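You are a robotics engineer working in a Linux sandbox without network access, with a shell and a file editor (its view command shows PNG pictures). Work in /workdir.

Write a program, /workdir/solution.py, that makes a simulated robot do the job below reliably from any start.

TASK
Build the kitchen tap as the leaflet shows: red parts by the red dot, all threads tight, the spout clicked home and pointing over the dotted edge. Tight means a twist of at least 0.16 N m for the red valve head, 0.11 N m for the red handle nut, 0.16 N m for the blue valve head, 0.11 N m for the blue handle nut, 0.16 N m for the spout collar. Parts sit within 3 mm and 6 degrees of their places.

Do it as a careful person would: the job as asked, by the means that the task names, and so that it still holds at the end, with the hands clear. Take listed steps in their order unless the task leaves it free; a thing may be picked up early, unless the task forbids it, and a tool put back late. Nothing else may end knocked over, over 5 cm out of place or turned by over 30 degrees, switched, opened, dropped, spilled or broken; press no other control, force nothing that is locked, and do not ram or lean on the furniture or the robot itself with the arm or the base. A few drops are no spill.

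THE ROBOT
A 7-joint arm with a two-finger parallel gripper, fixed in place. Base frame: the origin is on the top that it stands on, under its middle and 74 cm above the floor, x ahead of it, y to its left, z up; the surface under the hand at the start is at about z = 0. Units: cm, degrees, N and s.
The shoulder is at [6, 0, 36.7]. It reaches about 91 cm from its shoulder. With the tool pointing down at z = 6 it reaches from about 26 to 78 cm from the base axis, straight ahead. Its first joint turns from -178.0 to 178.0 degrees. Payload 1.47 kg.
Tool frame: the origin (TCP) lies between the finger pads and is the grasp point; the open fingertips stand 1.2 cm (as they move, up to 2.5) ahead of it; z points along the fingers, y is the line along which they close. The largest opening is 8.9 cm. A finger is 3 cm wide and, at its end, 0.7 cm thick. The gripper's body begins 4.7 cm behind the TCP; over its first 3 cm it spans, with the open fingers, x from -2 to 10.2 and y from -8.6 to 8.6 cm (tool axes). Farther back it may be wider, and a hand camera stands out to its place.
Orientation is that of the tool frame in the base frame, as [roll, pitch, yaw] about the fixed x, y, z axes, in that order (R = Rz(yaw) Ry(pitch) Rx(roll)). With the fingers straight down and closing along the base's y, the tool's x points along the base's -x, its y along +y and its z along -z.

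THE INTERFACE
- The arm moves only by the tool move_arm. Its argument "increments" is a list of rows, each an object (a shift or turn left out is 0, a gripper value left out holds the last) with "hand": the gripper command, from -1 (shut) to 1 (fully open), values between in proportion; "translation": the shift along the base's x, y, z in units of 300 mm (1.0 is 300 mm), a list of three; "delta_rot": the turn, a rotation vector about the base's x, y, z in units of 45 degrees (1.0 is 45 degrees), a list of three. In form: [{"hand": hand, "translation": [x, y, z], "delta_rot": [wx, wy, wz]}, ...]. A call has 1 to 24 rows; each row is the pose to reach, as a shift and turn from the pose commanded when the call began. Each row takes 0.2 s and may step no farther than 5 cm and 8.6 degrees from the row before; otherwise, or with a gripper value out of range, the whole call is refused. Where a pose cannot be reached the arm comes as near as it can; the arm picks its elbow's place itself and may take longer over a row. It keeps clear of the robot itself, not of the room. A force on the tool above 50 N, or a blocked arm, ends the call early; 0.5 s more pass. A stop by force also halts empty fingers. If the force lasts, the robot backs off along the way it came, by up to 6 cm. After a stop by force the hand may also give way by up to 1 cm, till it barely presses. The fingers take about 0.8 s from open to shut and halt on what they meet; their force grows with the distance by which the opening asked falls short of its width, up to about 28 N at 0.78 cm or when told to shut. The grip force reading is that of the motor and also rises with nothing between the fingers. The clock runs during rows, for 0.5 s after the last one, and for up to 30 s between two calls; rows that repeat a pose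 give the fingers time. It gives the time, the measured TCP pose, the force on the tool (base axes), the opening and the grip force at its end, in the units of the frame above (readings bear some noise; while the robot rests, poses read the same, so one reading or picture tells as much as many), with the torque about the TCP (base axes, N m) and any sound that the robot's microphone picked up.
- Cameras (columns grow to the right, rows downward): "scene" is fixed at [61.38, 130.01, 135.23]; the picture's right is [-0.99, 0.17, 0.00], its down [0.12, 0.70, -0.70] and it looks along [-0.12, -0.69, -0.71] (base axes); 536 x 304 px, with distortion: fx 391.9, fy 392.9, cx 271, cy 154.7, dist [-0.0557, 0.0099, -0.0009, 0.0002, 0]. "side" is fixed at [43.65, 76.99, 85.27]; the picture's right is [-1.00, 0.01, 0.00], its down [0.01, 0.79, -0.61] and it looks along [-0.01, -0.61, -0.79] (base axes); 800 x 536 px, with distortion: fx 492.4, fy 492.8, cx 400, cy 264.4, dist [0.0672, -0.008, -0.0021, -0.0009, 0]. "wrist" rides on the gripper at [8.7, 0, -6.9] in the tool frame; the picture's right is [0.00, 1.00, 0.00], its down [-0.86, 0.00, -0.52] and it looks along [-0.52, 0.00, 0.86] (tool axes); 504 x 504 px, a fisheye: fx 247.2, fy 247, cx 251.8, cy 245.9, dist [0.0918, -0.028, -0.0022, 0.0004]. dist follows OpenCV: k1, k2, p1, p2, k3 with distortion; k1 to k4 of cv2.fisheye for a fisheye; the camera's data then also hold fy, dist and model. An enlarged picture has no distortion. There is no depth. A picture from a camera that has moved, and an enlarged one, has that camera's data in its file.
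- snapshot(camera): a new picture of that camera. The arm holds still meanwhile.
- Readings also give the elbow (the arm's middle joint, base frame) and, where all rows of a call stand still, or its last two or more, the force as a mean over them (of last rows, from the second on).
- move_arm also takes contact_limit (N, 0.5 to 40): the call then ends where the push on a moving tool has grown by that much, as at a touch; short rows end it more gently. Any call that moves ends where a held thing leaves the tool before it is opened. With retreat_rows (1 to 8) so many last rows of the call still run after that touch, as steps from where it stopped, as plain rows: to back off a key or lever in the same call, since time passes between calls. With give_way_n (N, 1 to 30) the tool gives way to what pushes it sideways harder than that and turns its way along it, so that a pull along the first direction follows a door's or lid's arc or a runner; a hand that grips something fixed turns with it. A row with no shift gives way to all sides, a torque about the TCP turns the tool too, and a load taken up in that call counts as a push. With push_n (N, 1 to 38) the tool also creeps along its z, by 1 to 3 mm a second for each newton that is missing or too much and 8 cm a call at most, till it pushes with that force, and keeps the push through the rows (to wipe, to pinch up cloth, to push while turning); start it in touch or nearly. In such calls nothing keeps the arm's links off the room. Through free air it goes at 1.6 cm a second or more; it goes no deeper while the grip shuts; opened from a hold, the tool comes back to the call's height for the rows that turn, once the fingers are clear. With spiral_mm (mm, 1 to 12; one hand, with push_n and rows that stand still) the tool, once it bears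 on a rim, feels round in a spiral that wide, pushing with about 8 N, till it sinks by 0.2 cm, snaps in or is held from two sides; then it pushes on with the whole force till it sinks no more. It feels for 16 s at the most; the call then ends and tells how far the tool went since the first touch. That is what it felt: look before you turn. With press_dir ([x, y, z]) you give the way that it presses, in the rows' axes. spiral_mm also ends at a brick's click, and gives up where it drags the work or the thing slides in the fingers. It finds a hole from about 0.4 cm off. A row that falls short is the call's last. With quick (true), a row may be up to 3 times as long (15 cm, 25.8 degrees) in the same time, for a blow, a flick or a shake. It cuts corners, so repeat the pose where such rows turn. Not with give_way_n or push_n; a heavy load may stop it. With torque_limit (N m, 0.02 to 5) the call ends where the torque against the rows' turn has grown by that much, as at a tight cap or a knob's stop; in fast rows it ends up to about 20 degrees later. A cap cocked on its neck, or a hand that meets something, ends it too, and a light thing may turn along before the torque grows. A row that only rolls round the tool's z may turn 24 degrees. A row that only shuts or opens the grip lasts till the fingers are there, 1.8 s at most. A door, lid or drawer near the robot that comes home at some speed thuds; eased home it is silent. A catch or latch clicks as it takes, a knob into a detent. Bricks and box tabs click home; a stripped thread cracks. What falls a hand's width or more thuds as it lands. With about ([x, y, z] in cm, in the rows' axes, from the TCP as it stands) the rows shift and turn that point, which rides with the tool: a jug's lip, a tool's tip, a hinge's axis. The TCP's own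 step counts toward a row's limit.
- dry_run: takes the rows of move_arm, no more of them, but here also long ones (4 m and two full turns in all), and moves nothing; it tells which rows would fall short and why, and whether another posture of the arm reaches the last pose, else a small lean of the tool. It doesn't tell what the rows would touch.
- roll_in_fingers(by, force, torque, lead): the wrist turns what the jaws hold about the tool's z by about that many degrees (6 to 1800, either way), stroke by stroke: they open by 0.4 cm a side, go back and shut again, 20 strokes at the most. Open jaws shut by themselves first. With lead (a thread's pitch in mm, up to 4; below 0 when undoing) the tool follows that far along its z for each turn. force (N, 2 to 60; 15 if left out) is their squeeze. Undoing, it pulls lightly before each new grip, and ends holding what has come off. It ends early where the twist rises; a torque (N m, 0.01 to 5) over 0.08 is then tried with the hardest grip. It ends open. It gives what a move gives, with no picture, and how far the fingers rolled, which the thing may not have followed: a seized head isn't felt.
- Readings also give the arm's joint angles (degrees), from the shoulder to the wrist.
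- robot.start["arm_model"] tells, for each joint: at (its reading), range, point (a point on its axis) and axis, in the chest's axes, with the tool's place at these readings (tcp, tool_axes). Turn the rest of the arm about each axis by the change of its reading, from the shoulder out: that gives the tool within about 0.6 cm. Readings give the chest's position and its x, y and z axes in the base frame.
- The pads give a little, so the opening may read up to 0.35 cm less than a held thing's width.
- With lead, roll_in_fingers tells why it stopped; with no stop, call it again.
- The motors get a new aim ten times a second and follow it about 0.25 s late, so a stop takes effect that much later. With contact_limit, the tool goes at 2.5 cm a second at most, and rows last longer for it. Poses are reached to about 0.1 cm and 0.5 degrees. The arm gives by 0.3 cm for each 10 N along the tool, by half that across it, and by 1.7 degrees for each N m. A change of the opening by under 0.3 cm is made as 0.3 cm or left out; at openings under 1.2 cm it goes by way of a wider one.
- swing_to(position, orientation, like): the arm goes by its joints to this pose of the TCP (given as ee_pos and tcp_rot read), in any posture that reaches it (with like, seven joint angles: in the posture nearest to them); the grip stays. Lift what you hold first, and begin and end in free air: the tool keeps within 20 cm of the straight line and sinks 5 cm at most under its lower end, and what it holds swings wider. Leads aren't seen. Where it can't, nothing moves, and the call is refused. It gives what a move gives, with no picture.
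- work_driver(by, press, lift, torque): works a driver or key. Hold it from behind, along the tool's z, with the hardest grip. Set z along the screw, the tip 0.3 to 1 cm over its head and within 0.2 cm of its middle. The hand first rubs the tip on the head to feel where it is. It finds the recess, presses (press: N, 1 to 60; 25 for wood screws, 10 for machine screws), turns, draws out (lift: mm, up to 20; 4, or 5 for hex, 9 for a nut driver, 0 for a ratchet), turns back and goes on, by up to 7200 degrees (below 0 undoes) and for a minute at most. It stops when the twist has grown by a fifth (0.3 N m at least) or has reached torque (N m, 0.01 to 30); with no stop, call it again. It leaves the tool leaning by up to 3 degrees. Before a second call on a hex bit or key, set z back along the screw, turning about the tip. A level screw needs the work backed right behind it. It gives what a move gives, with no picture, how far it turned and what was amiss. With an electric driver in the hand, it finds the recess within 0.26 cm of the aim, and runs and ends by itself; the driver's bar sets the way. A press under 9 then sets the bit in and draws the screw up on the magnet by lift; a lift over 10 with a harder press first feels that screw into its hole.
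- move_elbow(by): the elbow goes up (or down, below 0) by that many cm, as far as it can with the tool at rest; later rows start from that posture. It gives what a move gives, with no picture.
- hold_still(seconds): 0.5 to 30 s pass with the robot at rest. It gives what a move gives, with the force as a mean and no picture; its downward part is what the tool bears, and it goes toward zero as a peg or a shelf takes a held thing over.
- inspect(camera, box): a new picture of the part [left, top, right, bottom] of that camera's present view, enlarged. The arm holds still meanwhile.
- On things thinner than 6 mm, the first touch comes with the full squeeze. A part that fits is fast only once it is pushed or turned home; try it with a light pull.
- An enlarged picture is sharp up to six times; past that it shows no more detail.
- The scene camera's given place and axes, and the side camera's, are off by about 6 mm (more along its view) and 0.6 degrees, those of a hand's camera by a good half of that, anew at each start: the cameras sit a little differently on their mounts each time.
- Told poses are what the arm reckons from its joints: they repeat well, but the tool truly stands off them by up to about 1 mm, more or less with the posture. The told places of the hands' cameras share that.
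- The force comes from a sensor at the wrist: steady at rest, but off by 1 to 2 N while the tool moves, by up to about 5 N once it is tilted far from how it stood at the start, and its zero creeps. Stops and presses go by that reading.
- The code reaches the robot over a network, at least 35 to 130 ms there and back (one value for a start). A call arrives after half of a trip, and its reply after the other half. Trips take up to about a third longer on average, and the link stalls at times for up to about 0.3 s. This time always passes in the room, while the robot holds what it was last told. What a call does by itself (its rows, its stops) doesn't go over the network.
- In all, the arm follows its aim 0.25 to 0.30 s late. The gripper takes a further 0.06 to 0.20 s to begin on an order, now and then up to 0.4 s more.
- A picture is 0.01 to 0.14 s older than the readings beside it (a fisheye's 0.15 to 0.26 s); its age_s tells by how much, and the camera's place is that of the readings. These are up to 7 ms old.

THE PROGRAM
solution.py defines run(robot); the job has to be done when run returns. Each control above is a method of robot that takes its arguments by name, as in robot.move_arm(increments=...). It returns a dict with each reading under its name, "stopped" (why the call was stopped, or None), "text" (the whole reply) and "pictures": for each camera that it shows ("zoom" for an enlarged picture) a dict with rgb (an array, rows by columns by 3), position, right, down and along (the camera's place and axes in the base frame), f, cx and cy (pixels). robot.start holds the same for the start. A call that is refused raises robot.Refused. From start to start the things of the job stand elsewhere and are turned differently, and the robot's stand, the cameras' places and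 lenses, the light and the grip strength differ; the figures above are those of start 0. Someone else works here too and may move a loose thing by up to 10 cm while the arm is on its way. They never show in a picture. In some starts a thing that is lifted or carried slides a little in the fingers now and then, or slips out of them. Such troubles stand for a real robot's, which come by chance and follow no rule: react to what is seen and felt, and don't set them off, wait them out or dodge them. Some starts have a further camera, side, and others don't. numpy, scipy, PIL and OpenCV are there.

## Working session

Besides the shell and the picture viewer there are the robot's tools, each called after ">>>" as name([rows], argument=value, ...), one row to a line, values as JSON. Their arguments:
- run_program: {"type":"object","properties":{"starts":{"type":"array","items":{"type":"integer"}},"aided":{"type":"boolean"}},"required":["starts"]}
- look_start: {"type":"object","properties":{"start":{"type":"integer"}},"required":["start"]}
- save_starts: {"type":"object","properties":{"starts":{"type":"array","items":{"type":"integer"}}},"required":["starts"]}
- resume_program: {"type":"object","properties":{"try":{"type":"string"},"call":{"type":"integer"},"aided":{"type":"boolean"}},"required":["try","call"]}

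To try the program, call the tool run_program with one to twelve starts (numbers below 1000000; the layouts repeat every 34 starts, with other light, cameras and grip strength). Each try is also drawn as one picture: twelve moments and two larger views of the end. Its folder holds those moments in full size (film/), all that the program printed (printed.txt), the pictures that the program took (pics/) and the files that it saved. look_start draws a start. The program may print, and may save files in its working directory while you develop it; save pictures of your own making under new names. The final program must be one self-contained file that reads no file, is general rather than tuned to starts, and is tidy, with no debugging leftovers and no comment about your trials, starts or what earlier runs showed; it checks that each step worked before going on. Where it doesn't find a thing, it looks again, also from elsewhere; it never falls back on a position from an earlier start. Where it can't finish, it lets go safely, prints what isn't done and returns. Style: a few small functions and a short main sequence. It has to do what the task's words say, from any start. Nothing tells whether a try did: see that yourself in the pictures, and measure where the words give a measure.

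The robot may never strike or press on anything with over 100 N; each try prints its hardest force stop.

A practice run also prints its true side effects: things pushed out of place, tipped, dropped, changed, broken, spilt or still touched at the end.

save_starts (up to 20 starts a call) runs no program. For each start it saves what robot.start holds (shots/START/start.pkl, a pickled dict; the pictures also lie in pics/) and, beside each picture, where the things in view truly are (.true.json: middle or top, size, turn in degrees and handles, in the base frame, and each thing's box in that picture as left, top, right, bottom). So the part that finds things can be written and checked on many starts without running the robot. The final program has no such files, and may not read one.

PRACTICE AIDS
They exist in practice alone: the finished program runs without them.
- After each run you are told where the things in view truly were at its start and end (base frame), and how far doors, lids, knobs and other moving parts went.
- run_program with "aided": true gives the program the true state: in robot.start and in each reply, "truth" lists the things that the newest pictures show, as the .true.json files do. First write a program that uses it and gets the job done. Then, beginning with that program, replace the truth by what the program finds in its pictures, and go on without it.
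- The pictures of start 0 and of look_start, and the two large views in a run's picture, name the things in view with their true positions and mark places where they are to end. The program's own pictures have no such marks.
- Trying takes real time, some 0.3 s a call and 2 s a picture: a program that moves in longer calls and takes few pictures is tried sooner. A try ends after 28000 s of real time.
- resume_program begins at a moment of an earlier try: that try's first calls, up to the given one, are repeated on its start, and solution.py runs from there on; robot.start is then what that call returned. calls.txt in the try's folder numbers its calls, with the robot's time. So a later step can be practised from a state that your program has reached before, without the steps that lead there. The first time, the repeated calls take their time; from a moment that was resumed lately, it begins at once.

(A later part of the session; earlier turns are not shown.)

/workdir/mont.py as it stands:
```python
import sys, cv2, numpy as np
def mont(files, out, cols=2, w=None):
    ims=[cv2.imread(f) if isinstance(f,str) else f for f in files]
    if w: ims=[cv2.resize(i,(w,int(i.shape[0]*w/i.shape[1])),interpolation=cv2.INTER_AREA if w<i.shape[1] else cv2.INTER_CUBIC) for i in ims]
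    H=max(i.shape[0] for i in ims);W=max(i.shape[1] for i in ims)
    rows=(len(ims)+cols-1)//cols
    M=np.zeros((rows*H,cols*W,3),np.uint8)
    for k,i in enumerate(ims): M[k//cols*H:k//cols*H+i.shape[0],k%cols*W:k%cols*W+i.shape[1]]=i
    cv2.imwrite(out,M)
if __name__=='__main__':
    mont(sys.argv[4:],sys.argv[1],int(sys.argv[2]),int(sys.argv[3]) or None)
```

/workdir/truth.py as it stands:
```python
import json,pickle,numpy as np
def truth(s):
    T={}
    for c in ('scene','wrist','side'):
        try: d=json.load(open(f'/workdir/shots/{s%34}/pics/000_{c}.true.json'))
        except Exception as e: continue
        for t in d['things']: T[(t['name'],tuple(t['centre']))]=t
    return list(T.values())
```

View /tmp/m.png

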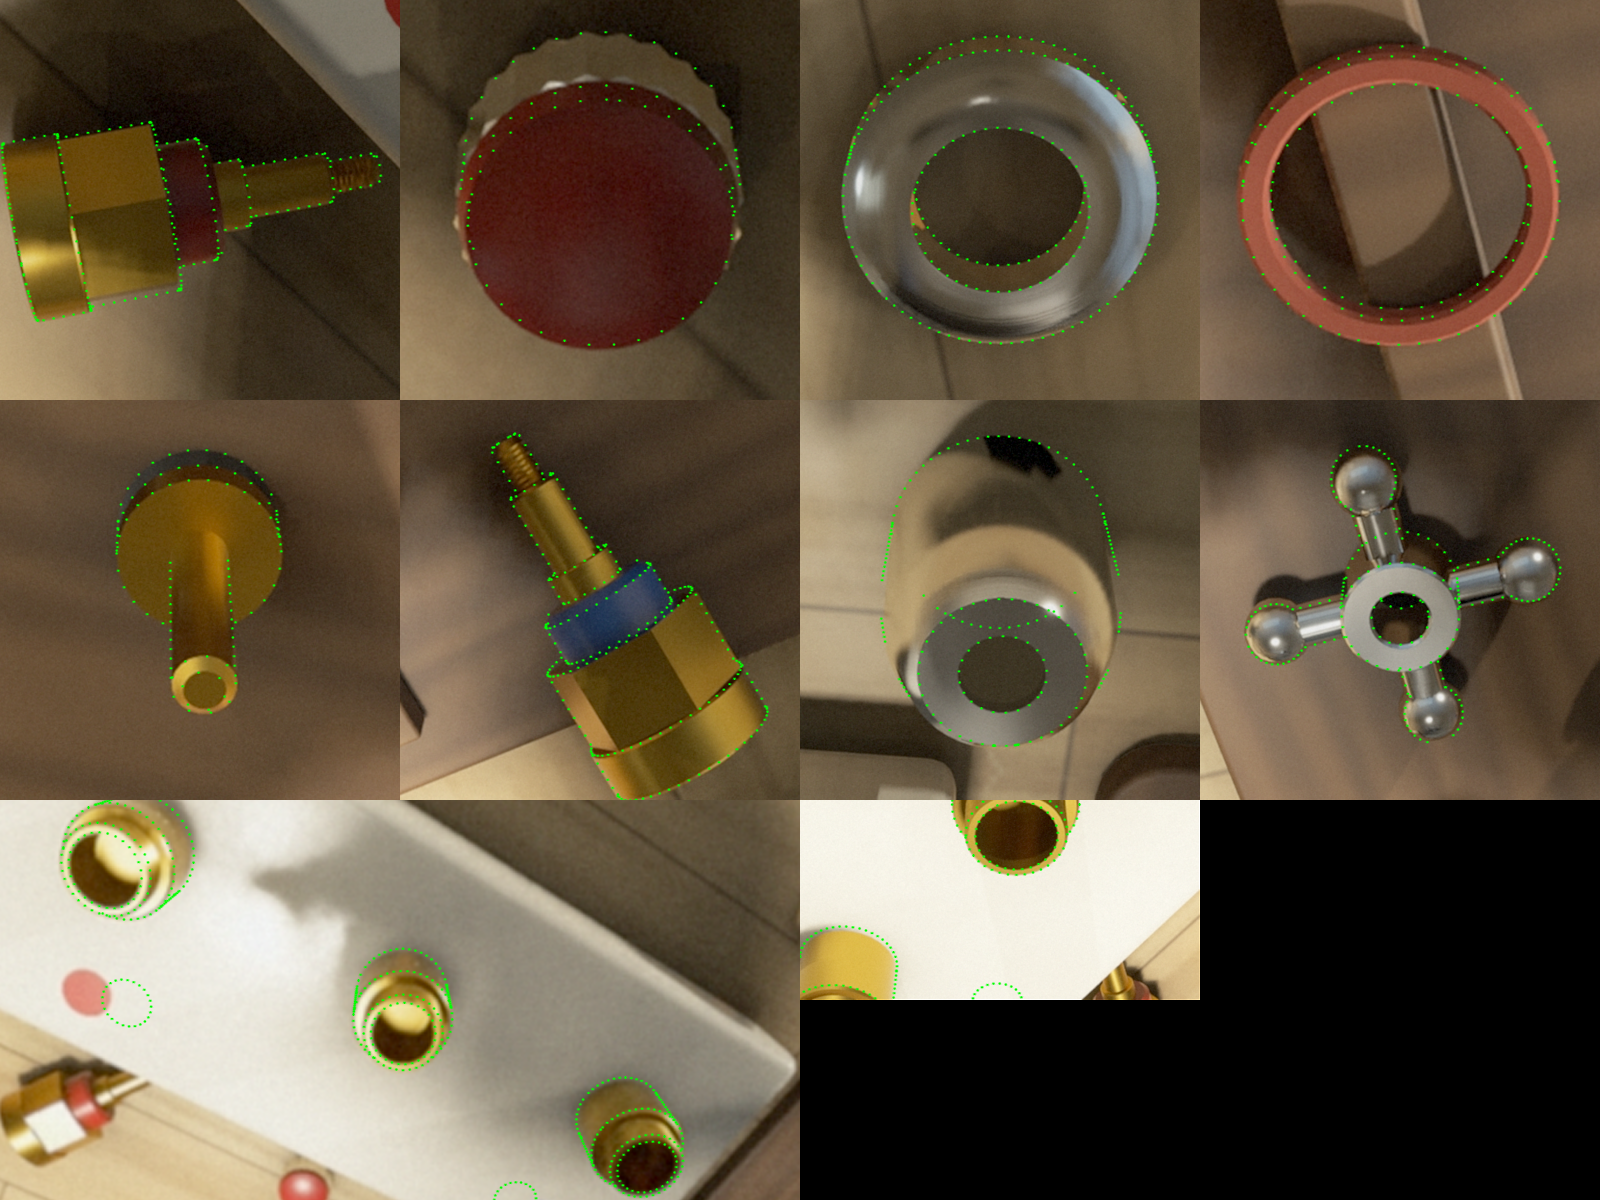

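```bash
cd /workdir && ls -la && cat src/p1_geometry.py src/p2_shapes.py
```

```text
total 104
drwxr-xr-x  8 agent agent  4096 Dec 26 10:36 .
drwxr-xr-x 22 root  root   4096 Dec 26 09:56 ..
drwxr-xr-x  2 agent agent  4096 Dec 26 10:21 __pycache__
-rwxr-xr-x  1 agent agent    48 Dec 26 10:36 build.sh
-rw-r--r--  1 agent agent   272 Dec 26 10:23 cal0.npy
-rw-r--r--  1 agent agent   272 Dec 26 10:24 cal11.npy
-rw-r--r--  1 agent agent   272 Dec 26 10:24 cal14.npy
-rw-r--r--  1 agent agent   272 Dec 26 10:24 cal4.npy
-rw-r--r--  1 agent agent  1599 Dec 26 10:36 dv.py
-rw-r--r--  1 agent agent  3820 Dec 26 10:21 lib0.py
-rw-r--r--  1 agent agent  2481 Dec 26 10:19 meas.py
-rw-r--r--  1 agent agent   639 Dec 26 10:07 mont.py
drwxr-xr-x  2 agent agent  4096 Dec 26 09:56 pics
drwxr-xr-x 22 agent agent  4096 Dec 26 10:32 runs
drwxr-xr-x 36 agent agent  4096 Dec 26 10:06 shots
-rw-r--r--  1 agent agent  1970 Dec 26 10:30 solution.py
drwxr-xr-x  2 agent agent  4096 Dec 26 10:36 src
drwxr-xr-x  3 agent agent  4096 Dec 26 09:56 start0
-rw-r--r--  1 agent agent 21521 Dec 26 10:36 tap.py
-rw-r--r--  1 agent agent   307 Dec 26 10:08 truth.py
"""Builds the kitchen tap of the leaflet.

Lengths are in cm and angles in degrees. A pose is a 4 x 4 matrix in the base frame; a part's own
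frame lies in its middle, with z along its axis, upward as it sits on the tap.
"""
import functools
import itertools

import cv2
import numpy as np
from scipy.spatial.transform import Rotation

X, Y, Z = np.eye(3)


# ---------------------------------------------------------------- geometry

def norm(v):
    return np.linalg.norm(v, axis=-1)


def unit(v):
    return v / (norm(v)[..., None] + 1e-12)


def wrap(angle, period=360):
    return (angle + period / 2) % period - period / 2


def heading(v):
    return np.degrees(np.arctan2(v[..., 1], v[..., 0]))


def angle_between(a, b):
    return np.degrees(np.arccos(np.clip((unit(a) * unit(b)).sum(-1), -1, 1)))


def shift(v):
    pose = np.tile(np.eye(4), np.shape(v)[:-1] + (1, 1))
    pose[..., :3, 3] = v
    return pose


def turn(axis, angle=1.0):
    vector = np.asarray(angle, float)[..., None] * axis
    pose = np.tile(np.eye(4), vector.shape[:-1] + (1, 1))
    matrices = Rotation.from_rotvec(vector.reshape(-1, 3), degrees=True).as_matrix()
    pose[..., :3, :3] = matrices.reshape(vector.shape[:-1] + (3, 3))
    return pose


def turn_between(start, end):
    """The rotation vector, in base axes, that leads from one pose to the other."""
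    change = end[..., :3, :3] @ np.swapaxes(start[..., :3, :3], -1, -2)
    return Rotation.from_matrix(change).as_rotvec(degrees=True)


def place_of(pose):
    return pose[..., :3, 3]


def axis_of(pose):
    return pose[..., :3, 2]


def tilt_of(pose):
    return angle_between(axis_of(pose), Z)


def carry(pose, points):
    """Points given in the pose's frame, in the outer frame."""
    return points @ np.swapaxes(pose[..., :3, :3], -1, -2) + pose[..., None, :3, 3]


def local(pose, points):
    return (points - pose[:3, 3]) @ pose[:3, :3]


def turned(pose, vector):
    """The pose, turned in place by a rotation vector in base axes."""
    return shift(place_of(pose)) @ turn(vector) @ shift(-place_of(pose)) @ pose


def aligned(pose, axis):
    """The pose, turned the shortest way till its z lies along the axis."""
    hinge = unit(np.cross(axis_of(pose), axis) + 1e-9 * X)
    return turned(pose, hinge * angle_between(axis_of(pose), axis))


def grid(*ranges):
    return np.stack(np.meshgrid(*ranges, indexing="ij"), -1).reshape(-1, len(ranges))


def disc(radius, step):
    line = np.arange(-round(radius / step), round(radius / step) + 1) * step
    points = grid(line, line, [0.0])
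    return points[norm(points) <= radius + step / 2]


# ---------------------------------------------------------------- what the things look like

BRASS, RED, BLUE, PLAIN = range(4)
CELL = 0.02


class Shape:
    """Sharp edges, round walls whose outline depends on the view, and coloured spots."""

    def __init__(self, spacing=0.1, round_about_z=False):
        self.spacing, self.round_about_z = spacing, round_about_z
        self.edges, self.walls, self.spots = np.zeros((0, 7)), np.zeros((0, 10)), np.zeros((0, 7))
        self.solid, self.centres = None, np.zeros((1, 3))

    def add_line(self, corners, weight=1.0):
        for a, b in zip(np.array(corners[:-1], float), np.array(corners[1:], float)):
            count = int(norm(b - a) / self.spacing) + 1
            points = a + np.outer((np.arange(count) + 0.5) / count, b - a)
            rest = np.tile([*unit(b - a), weight * norm(b - a) / count], (count, 1))
            self.edges = np.vstack([self.edges, np.hstack([points, rest])])

    def add_rim(self, pose, radius, weight=1.0):
        count = max(12, int(2 * np.pi * radius / self.spacing))
        ring = turn(Z, np.arange(count) * 360 / count)
        weights = np.full((count, 1), weight * 2 * np.pi * radius / count)
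        rows = [carry(pose, ring[:, :3, 0] * radius), ring[:, :3, 1] @ pose[:3, :3].T, weights]
        self.edges = np.vstack([self.edges, np.hstack(rows)])

    def add_wall(self, pose, profile, weight=1.0):
        """Profile rows are radius, height and, if the stretch from there on is fainter, its weight."""
        for a, b in zip(profile[:-1], profile[1:]):
            step = np.subtract(b[:2], a[:2])
            count = int(norm(step) / self.spacing) + 1
            share = weight * (a[2] if len(a) > 2 else 1) * norm(step) / count
            for k in range(count if step[1] > 0 else 0):
                radius, height = a[:2] + step * (k + 0.5) / count
                centre = place_of(pose) + axis_of(pose) * height
                row = [*centre, *axis_of(pose), radius, *unit(step)[::-1] * [1, -1], share]
                self.walls = np.vstack([self.walls, row])

    def add_spots(self, pose, radius, slope, colour):
        """A ring of spots whose surface faces outward (slope 0), up (90) or down (-90)."""
        ring = turn(Z, np.arange(0, 360, 30))[:, :3, 0]
        normals = ring * np.cos(np.radians(slope)) + Z * np.sin(np.radians(slope))
        rows = [carry(pose, ring * radius), normals @ pose[:3, :3].T, np.full((12, 1), colour)]
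        self.spots = np.vstack([self.spots, np.hstack(rows)])

    def set_solid(self, profile):
        """The turned body, one about each of the centres, that hides what lies behind it."""
        solid = np.zeros((1000, 200), np.uint8)
        cv2.fillPoly(solid, [np.int32([[p[0] / CELL, p[1] / CELL + 500] for p in profile])], 1)
        self.solid = cv2.erode(solid, np.ones((5, 5))) > 0

    def hidden(self, points, rays):
        if self.solid is None:
            return np.zeros(len(points), bool)
        nearest = self.centres[norm(points[:, None] - self.centres).argmin(1)]
        along = (points - nearest)[:, None] + rays[:, None] * np.geomspace(0.08, 7, 40)[:, None]
        rows = np.clip(along[..., 2] / CELL + 500, 0, 999).astype(int)
        columns = np.clip(norm(along[..., :2]) / CELL, 0, 199).astype(int)
        return self.solid[rows, columns].any(1)

    def outline(self, eye):
        """The edges seen from the eye: their points, the directions across them, their weights."""
        centre, axis, (radius, outward, upward, share) = *np.split(self.walls[:, :6], 2, 1), self.walls[:, 6:].T
        height = ((eye - centre) * axis).sum(1)
        facing = eye - centre - axis * height[:, None]
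        cosine = (radius - upward * height / outward) / (norm(facing) + 1e-9)
        rows = [self.edges]
        for side in (-1, 1):
            sine = side * np.sqrt(np.clip(1 - cosine ** 2, 0, 1))
            out = unit(facing) * cosine[:, None] + np.cross(axis, unit(facing)) * sine[:, None]
            points, normals = centre + out * radius[:, None], out * outward[:, None] + axis * upward[:, None]
            tangents = np.cross(normals, unit(eye - points))
            rising = abs((tangents * (axis * outward[:, None] - out * upward[:, None])).sum(1))
            weights = share * np.where(self.round_about_z, rising, np.maximum(rising, 0.7))
            rows.append(np.column_stack([points, tangents, weights])[abs(cosine) < 1])
        points, tangents, weights = np.split(np.vstack(rows), [3, 6], 1)
        rays = unit(eye - points)
        across = np.cross(tangents, rays)
        seen = ~self.hidden(points, rays)
        return points[seen], unit(across)[seen], (weights[:, 0] * norm(across))[seen]

    def visible_spots(self, eye):
        rays = unit(eye - self.spots[:, :3])
        seen = ((rays * self.spots[:, 3:6]).sum(1) > 0.3) & ~self.hidden(self.spots[:, :3], rays)
        return self.spots[seen, :3], self.spots[seen, 6].astype(int)


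def turned_shape(profile, rims, spots, wall=1.0):
    """A part made on a lathe. Heights count from its foot; rims are (radius, height, weight)."""
    shape = Shape(round_about_z=True)
    shape.height = max(p[1] for p in profile)
    shape.profile = [(p[0], p[1] - shape.height / 2, *p[2:]) for p in profile]
    shape.add_wall(np.eye(4), shape.profile, wall)
    shape.set_solid(shape.profile)
    for radius, height, weight in rims:
        shape.add_rim(shift(Z * (height - shape.height / 2)), radius, weight)
    for radius, height, slope, colour in spots:
        shape.add_spots(shift(Z * (height - shape.height / 2)), radius, slope, colour)
    return shape


def head_shape(colour):
    return turned_shape(
        [(0, 1), (1.24, 1), (1.24, 0), (1.6, 0), (1.6, 1), (1.52, 1, 0.3), (1.52, 2.65), (1.1, 2.65), (1.1, 3.4),
         (0.9, 3.6), (0.6, 3.6), (0.6, 4.1), (0.45, 4.1), (0.45, 5.67), (0.28, 5.7), (0.28, 6.55), (0, 6.6)],
        [(1.24, 0, 1), (1.59, 0.03, 1), (1.59, 1, 0.6), (1.52, 2.65, 0.2), (1.1, 2.65, 0.7), (1.1, 3.4, 0.3),
         (0.6, 3.6, 0.7), (0.6, 4.1, 0.7), (0.44, 5.65, 0.7), (0.24, 6.57, 1)],
        [(1.6, 0.5, 0, BRASS), (1.5, 1.8, 0, BRASS), (1.3, 2.65, 90, BRASS), (0.45, 4.9, 0, BRASS),
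         (1.42, 0, -90, BRASS), (1.1, 3.0, 0, colour), (1.1, 3.2, 0, colour), (0.9, 3.6, 60, colour)])


def nut_shape(colour):
    return turned_shape(
        [(0, 1), (0.3, 1), (0.3, 0), (1.12, 0, 0.5), (1.12, 1), (1.04, 1.05), (1.04, 1.3), (0.8, 1.46),
         (0.4, 1.57), (0, 1.6)],
        [(0.32, 0, 1), (1.12, 0, 0.7), (1.06, 1.05, 0.7), (1.04, 1.3, 1)],
        [(0.8, 1.46, 60, colour), (0.5, 1.55, 75, colour), (1.04, 1.2, 0, colour), (0.7, 0, -90, PLAIN)])


def handle_shape():
    shape = turned_shape([(0.5, 0), (1.05, 0, 0.3), (1.05, 1.5), (1, 1.6), (0.5, 1.6)],
                         [(0.5, 1.6, 2), (1.02, 1.57, 1), (0.5, 0, 2), (1.02, 0.03, 0.5)], [(0.8, 1.6, 90, PLAIN)])
    shape.round_about_z = False
    ball = [(0.55 * np.sin(a), 2.35 - 0.55 * np.cos(a)) for a in np.linspace(0.7, 3.1, 14)]
    for spin in range(0, 360, 90):
        shape.add_wall(turn(Z, spin) @ shift(Z * 0.1) @ turn(Y, 90), [(0.35, 1.1)] + ball, 0.6)
    shape.reach = 2.9
    return shape


SOCKET_PITCH, DECK, SHOULDER, MOUTH = 9.0, 4.5, 7.1, 8.2


def tap_shape():
    """The body, with x from the blue to the red socket and y towards the dots; z counts from the table."""
    shape = Shape()
    shape.centres = np.outer([-1, 0, 1], X * SOCKET_PITCH)
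    profile = [(0, DECK), (1.5, DECK), (1.5, 7), (1.4, SHOULDER), (1.18, SHOULDER), (1.18, 8.1), (1.1, MOUTH),
               (0.935, MOUTH), (0.935, 5), (0, 5)]
    shape.set_solid(profile)
    for centre in shape.centres:
        shape.add_wall(shift(centre), profile[1:3])
        shape.add_spots(shift(centre + Z * 6), 1.5, 0, BRASS)
        for radius, height, weight in [(0.935, MOUTH, 2), (1.5, 7, 0.5), (1.5, DECK, 0.7), (1.15, 8.13, 0.3)]:
            shape.add_rim(shift(centre + Z * height), radius, weight)
    for side, colour in ((-1, BLUE), (1, RED)):
        dot = shift([side * 7.8, 4.8, DECK])
        shape.add_rim(dot, 0.8)
        shape.add_spots(dot, 0.4, 90, colour)
    return shape


SHAPES = {
    "rosette": turned_shape(
        [(1.56, 0), (2.8, 0), (2.8, 0.83), (2.5, 1), (2, 1.1), (1.56, 1.11)],
        [(1.56, 1.11, 1.5), (2.8, 0.83, 1), (1.56, 0, 1), (2.8, 0, 0.3)], [(2.1, 1.1, 90, PLAIN)], 0.4),
    "plunger": turned_shape(
        [(0, 0), (0.86, 0), (0.86, 0.86), (0.3, 0.86), (0.3, 3.68), (0.2, 3.8), (0, 3.8)],
        [(0.86, 0.04, 0.6), (0.86, 0.48, 0.5), (0.86, 0.86, 1), (0.3, 3.68, 1), (0.2, 3.8, 0.5)],
        [(0.6, 0.86, 90, BRASS), (0.3, 2, 0, BRASS), (0.3, 3, 0, BRASS)]),
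    "gasket": turned_shape(
        [(1.23, 0), (1.5, 0), (1.5, 0.3), (1.23, 0.3)],
        [(1.23, 0.27, 1), (1.23, 0.03, 1), (1.5, 0.03, 1), (1.5, 0.27, 1)], [(1.37, 0.3, 90, RED)]),
    "red head": head_shape(RED),
    "blue head": head_shape(BLUE),
    "collar": turned_shape(
        [(1.2, 0), (1.7, 0), (1.7, 1.2), (1.3, 2), (0.9, 2), (0.9, 1), (1.2, 1)],
        [(0.9, 2, 1), (1.3, 2, 1), (1.7, 1.2, 0.7), (1.7, 0, 0.4), (1.2, 0, 1)], [(1.1, 2, 90, PLAIN)], 0.4),
    "shroud": turned_shape(
        [(1.95, 0), (2.15, 0), (2.15, 3), (2, 4), (1.7, 4.94), (1.34, 5.5), (0.7, 5.5), (0.7, 5.1), (1.4, 5),
         (1.95, 3)],
        [(1.34, 5.5, 1.5), (0.7, 5.5, 1.5), (2.15, 0, 0.4), (1.95, 0, 1)],
        [(1, 5.5, 90, PLAIN), (2.15, 2, 0, PLAIN)], 0.5),
    "handle": handle_shape(),
    "red nut": nut_shape(RED),
    "blue nut": nut_shape(BLUE),
    "tap": tap_shape(),
}
```

```bash
cd /workdir && cat src/p3_vision.py && cat dv.py && cat build.sh
```

```text
# ---------------------------------------------------------------- seeing

BINS = 8
FAINT = 0.04


class View:
    """An enlarged wrist picture, with what the matching needs of it."""

    def __init__(self, picture, distance, mount):
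        self.told = shift(picture["position"])
        self.told[:3, :3] = np.array([picture["right"], picture["down"], picture["along"]]).T
        self.pose, self.rgb = self.told @ mount, picture["rgb"]
        self.f, self.centre = picture["f"], np.array([picture["cx"], picture["cy"]])
        self.pixel = distance / self.f

    @property
    def eye(self):
        return place_of(self.pose)

    def project(self, points):
        seen = local(self.pose, points)
        return seen[..., :2] / np.maximum(seen[..., 2:], 1e-3) * self.f + self.centre

    def shows(self, points, margin=2):
        pixels = self.project(points)
        return ((pixels > margin) & (pixels < np.array(self.rgb.shape[1::-1]) - 1 - margin)).all(-1)

    def logs(self, zoom=1.0):
        small = cv2.resize(self.rgb, None, fx=zoom, fy=zoom, interpolation=cv2.INTER_AREA)
        return np.log(cv2.GaussianBlur(small.astype(np.float32), (0, 0), 0.7 if self.pixel / zoom > 0.04 else 1.2) + 8)

    def sample(self, image, points, zoom=1.0):
        pixels = np.float32((self.project(points) + 0.5) * zoom - 0.5)
        return cv2.remap(image, pixels, None, cv2.INTER_LINEAR, borderMode=cv2.BORDER_REPLICATE)

    def coarse(self):
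        """The zoom of a coarse copy, and its maps: edges by direction, then the colours."""
        zoom = min(1.0, self.pixel / 0.07)
        logs = self.logs(zoom)
        down, right = np.gradient(logs, axis=(0, 1))
        slopes = [norm(right * np.cos(a) + down * np.sin(a)) for a in np.arange(BINS) * np.float32(np.pi / BINS)]
        maps = [saturate(slopes[k] - slopes[k - BINS // 2]) for k in range(BINS)]
        maps = [cv2.GaussianBlur(cv2.dilate(m, np.ones((2, 2)), anchor=(0, 0)) / 2 + cv2.dilate(m, np.ones((2, 2))) / 2,
                                 (0, 0), 0.7) for m in maps] + colours(logs)
        return zoom, np.pad(np.uint8(np.array(maps) * 255), ((0, 0), (1, 1), (1, 1)))


def saturate(slope):
    slope = np.maximum(slope, 0)
    return slope / (slope + FAINT)


def colours(logs):
    """How much each pixel is brass, red, blue or none of them."""
    warm, yellow = logs[..., 0] - logs[..., 1], logs[..., 1] - logs[..., 2]
    shares = [(yellow - 0.5 * warm - 0.33) / 0.2, (warm - 0.8 * yellow - 0.17) / 0.15, (-warm - yellow - 0.25) / 0.3]
    shares = [np.clip(share, 0, 1) for share in shares]
    return shares + [1 - np.maximum.reduce(shares)]


def edges_in(view, logs, shape, pose, span):
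    """For the shape's outline at this pose: how far off the picture's edges lie, and how clear they are."""
    points, across, weights = shape.outline(local(pose, view.eye))
    points, across = carry(pose, points), across @ pose[:3, :3].T
    shown = view.shows(points, 4)
    points, across, weights = points[shown], across[shown], weights[shown]
    if len(points) == 0:
        return points, across, weights, weights, weights
    count = int(span / view.pixel) + 2
    steps = np.arange(-count, count + 1) * view.pixel
    lines = points[:, None] + across[:, None] * steps[:, None]
    along = np.cross(across, unit(view.eye - points))[:, None] * view.pixel
    before, after = view.sample(logs, lines - along), view.sample(logs, lines + along)
    slope = norm(np.gradient(before + after, axis=1)) / 2
    clear = saturate(slope - norm(after - before) / 2)
    peak = (slope >= np.roll(slope, 1, 1)) & (slope >= np.roll(slope, -1, 1))
    best = (peak * clear * np.exp(-(steps / (span + view.pixel)) ** 2))[:, 1:-1].argmax(1) + 1
    rows = np.arange(len(best))
    low, top, high = slope[rows, best - 1], slope[rows, best], slope[rows, best + 1]
    offsets = steps[best] + view.pixel * np.clip((high - low) / (2 * (2 * top - low - high) + 1e-9), -1, 1)
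    return points, across, weights, offsets, clear[rows, best] * peak[rows, best]


def fit(shape, pose, views, spans=(0.2, 0.12, 0.08, 0.05), slack=(2, 2, 2, 30, 30, 30), calibrate=False):
    """Moves the pose, by about its slack at most, till the outline lies on the pictures' edges.

    Gives the pose and how well it fits, from 0 to 1. To calibrate, the camera's mount is moved as well.
    """
    logs = [view.logs() for view in views]
    slack = np.array([*slack, *np.array([0.3, 0.3, 0.3, 0.4, 0.4, 0.4]) * (1 if calibrate else 1e-6)])
    stiffness, moved = np.diag((0.02 / slack) ** 2), np.zeros(12)
    for span in spans:
        rows = []
        for view, image in zip(views, logs):
            points, across, weights, offsets, clear = edges_in(view, image, shape, pose, span)
            swing, sway = (np.radians(np.cross(points - c, across)) for c in (place_of(pose), view.eye))
            axes, noise = view.pose[:3, :3], np.hypot(span / 3, view.pixel / 2)
            rows.append(np.column_stack([across, swing, -across @ axes, -sway @ axes, offsets,
                                         weights * clear * (0.02 / noise) ** 2 * 10, np.full(len(clear), noise)]))
        rows = np.vstack(rows)
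        effect, (offsets, weights, noise), step = rows[:, :12], rows[:, 12:].T, np.zeros(12)
        for _ in range(5):
            trust = effect.T * weights / (1 + ((offsets - effect @ step) / noise) ** 2)
            step = np.linalg.solve(trust @ effect + stiffness, trust @ offsets - stiffness @ moved)
        pose, moved = shift(step[:3]) @ turned(pose, step[3:6]), moved + step
        for view in views if calibrate else ():
            view.pose = view.pose @ shift(step[6:9]) @ turn(step[9:])
    return pose, mean_of_best([agreement(view, image, shape, pose) for view, image in zip(views, logs)])


def agreement(view, logs, shape, pose):
    """How well one picture bears out the shape at this pose, by its edges and its colours."""
    _, _, weights, offsets, clear = edges_in(view, logs, shape, pose, 0.03)
    if weights.sum() < 1:
        return np.nan
    edges = (weights * clear * np.exp(-(offsets / np.hypot(0.05, view.pixel)) ** 2)).sum() / weights.sum()
    spots, colour = shape.visible_spots(local(pose, view.eye))
    shown = view.shows(carry(pose, spots))
    if not shown.any():
        return edges
    shares = np.array(colours(view.sample(logs, carry(pose, spots[shown])[None])[0]))
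    return edges * (0.3 + 0.7 * min(shares[c, colour[shown] == c].mean() for c in set(colour[shown])))


def mean_of_best(scores):
    """The mean over the views, without the worst if there are over two: something may be in the way."""
    scores = np.sort([score for score in scores if not np.isnan(score)])
    return float(scores[int(len(scores) > 2):].mean()) if len(scores) else 0.0


@functools.lru_cache(maxsize=4000)
def template(shape, polar, azimuth):
    """Forty points of the outline and twelve coloured spots, as seen from this direction."""
    eye = axis_of(turn(Z, azimuth) @ turn(Y, polar)) * 40
    points, across, weights = shape.outline(eye)
    chosen = np.searchsorted(np.cumsum(weights), (np.arange(40) + 0.5) / 40 * weights.sum())
    spots, colour = shape.visible_spots(eye)
    if len(spots) == 0:
        spots, colour = np.zeros((1, 3)), np.array([PLAIN])
    picked = np.linspace(0, len(spots) - 1, 12).round().astype(int)
    return np.vstack([points[chosen], spots[picked]]), across[chosen], colour[picked]


def coarse_scores(view, shape, poses, offsets):
    """How well each pose, shifted by each offset, lies on the picture's edges and colours."""
    toward = unit(np.einsum("nij,ni->nj", poses[:, :3, :3], view.eye - place_of(poses)))
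    azimuth = heading(toward)
    if shape.round_about_z:
        poses, azimuth = poses @ turn(Z, azimuth), azimuth * 0
    keys = zip(np.round(angle_between(toward, Z) / 4) * 4, np.round(azimuth / 15) * 15)
    points, across, colour = (np.array(column) for column in zip(*(template(shape, *key) for key in keys)))
    points = carry(poses, points)
    pixels = view.project(points)
    across = view.project(points[:, :40] + 0.01 * across @ np.swapaxes(poses[:, :3, :3], 1, 2)) - pixels[:, :40]
    layer = np.hstack([np.round(heading(across) / 180 * BINS).astype(int) % BINS, BINS + colour])
    zoom, maps = view.coarse
    middle = points.mean((0, 1))
    slides = np.int16(np.round((view.project(middle + offsets) - view.project(middle)) * zoom))
    pixels = np.int16(np.clip(np.round((pixels + 0.5) * zoom + 0.5), -9999, 9999))
    columns = np.clip(pixels[..., 0, None] + slides[:, 0], 0, maps.shape[2] - 1)
    rows = np.clip(pixels[..., 1, None] + slides[:, 1], 0, maps.shape[1] - 1)
    values = maps.ravel()[(layer[..., None] * maps.shape[1] + rows).astype(np.int32) * maps.shape[2] + columns]
    edges, tint = values[:, :40].mean(1, dtype=np.float32), values[:, 40:].mean(1, dtype=np.float32)
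    return edges / 255 * (0.3 + 0.7 * tint / 255)


def search(shape, poses, offsets, views, count=3):
    """The few best of the poses, each at its best offset, with their coarse scores."""
    scores = np.sort([coarse_scores(view, shape, poses, offsets) for view in views], 0)
    scores = scores[int(len(views) > 2):].mean(0)
    best = np.argsort(-scores.max(1))[:count]
    return [(shift(offsets[scores[k].argmax()]) @ poses[k], scores[k].max()) for k in best]
"dev helpers"
import sys,glob,re,pickle,time; sys.path.insert(0,'/workdir')
from tap import *
from mont import mont
from truth import truth
np.set_printoptions(precision=2,suppress=True,linewidth=190)
KIND={'chrome rosette':'rosette','fibre gasket':'gasket','valve plunger':'plunger','chrome shroud':'shroud','cross handle':'handle','red valve head':'red head','blue valve head':'blue head','red handle nut':'red nut','blue handle nut':'blue nut','spout collar':'collar'}
def dataset(s): return pickle.load(open(glob.glob(f'/workdir/runs/00[68]_start{s}/views.pkl')[0],'rb'))
STARTS=[0,1,2,4,5,7,10,11,13,14,16,18,23,25,27,31]
def mk(v,mount=np.eye(4),z=1.0):
    A=np.array([v['right'],v['down'],v['along']]).T; d=A@[(252-v['cx'])/v['f'],(252-v['cy'])/v['f'],1]
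    return View(v,(z-v['position'][2])/d[2],mount)
def overlay(view,items,crop=None,size=400,gamma=.7):
    im=(255*(view.rgb[...,::-1]/255.)**gamma).astype(np.uint8); o=np.zeros(2); k=size/im.shape[1]
    if crop is not None:
        c=view.project(np.array(crop[0],float)); h=crop[1]/local(view.pose,np.array(crop[0],float))[2]*view.f; k=size/(2*h); o=c-h
    im=cv2.warpAffine(im,np.array([[k,0,-o[0]*k],[0,k,-o[1]*k]]),(size,size),flags=cv2.INTER_CUBIC)
    for sh,pose in items:
        sh=SHAPES[sh] if isinstance(sh,str) else sh
        p,_,w=sh.outline(local(pose,view.eye))
        for u in (view.project(carry(pose,p[::2]))-o)*k:
            if abs(u).max()<3000: cv2.circle(im,(int(u[0]*16),int(u[1]*16)),10,(0,255,0),-1,cv2.LINE_AA,4)
    return im
def tpose(t): return shift(t['centre'])@turn(Z,t['yaw'])@turn(Y,t['tilt'])
#!/bin/sh
cd /workdir && cat src/p*.py > tap.py
```

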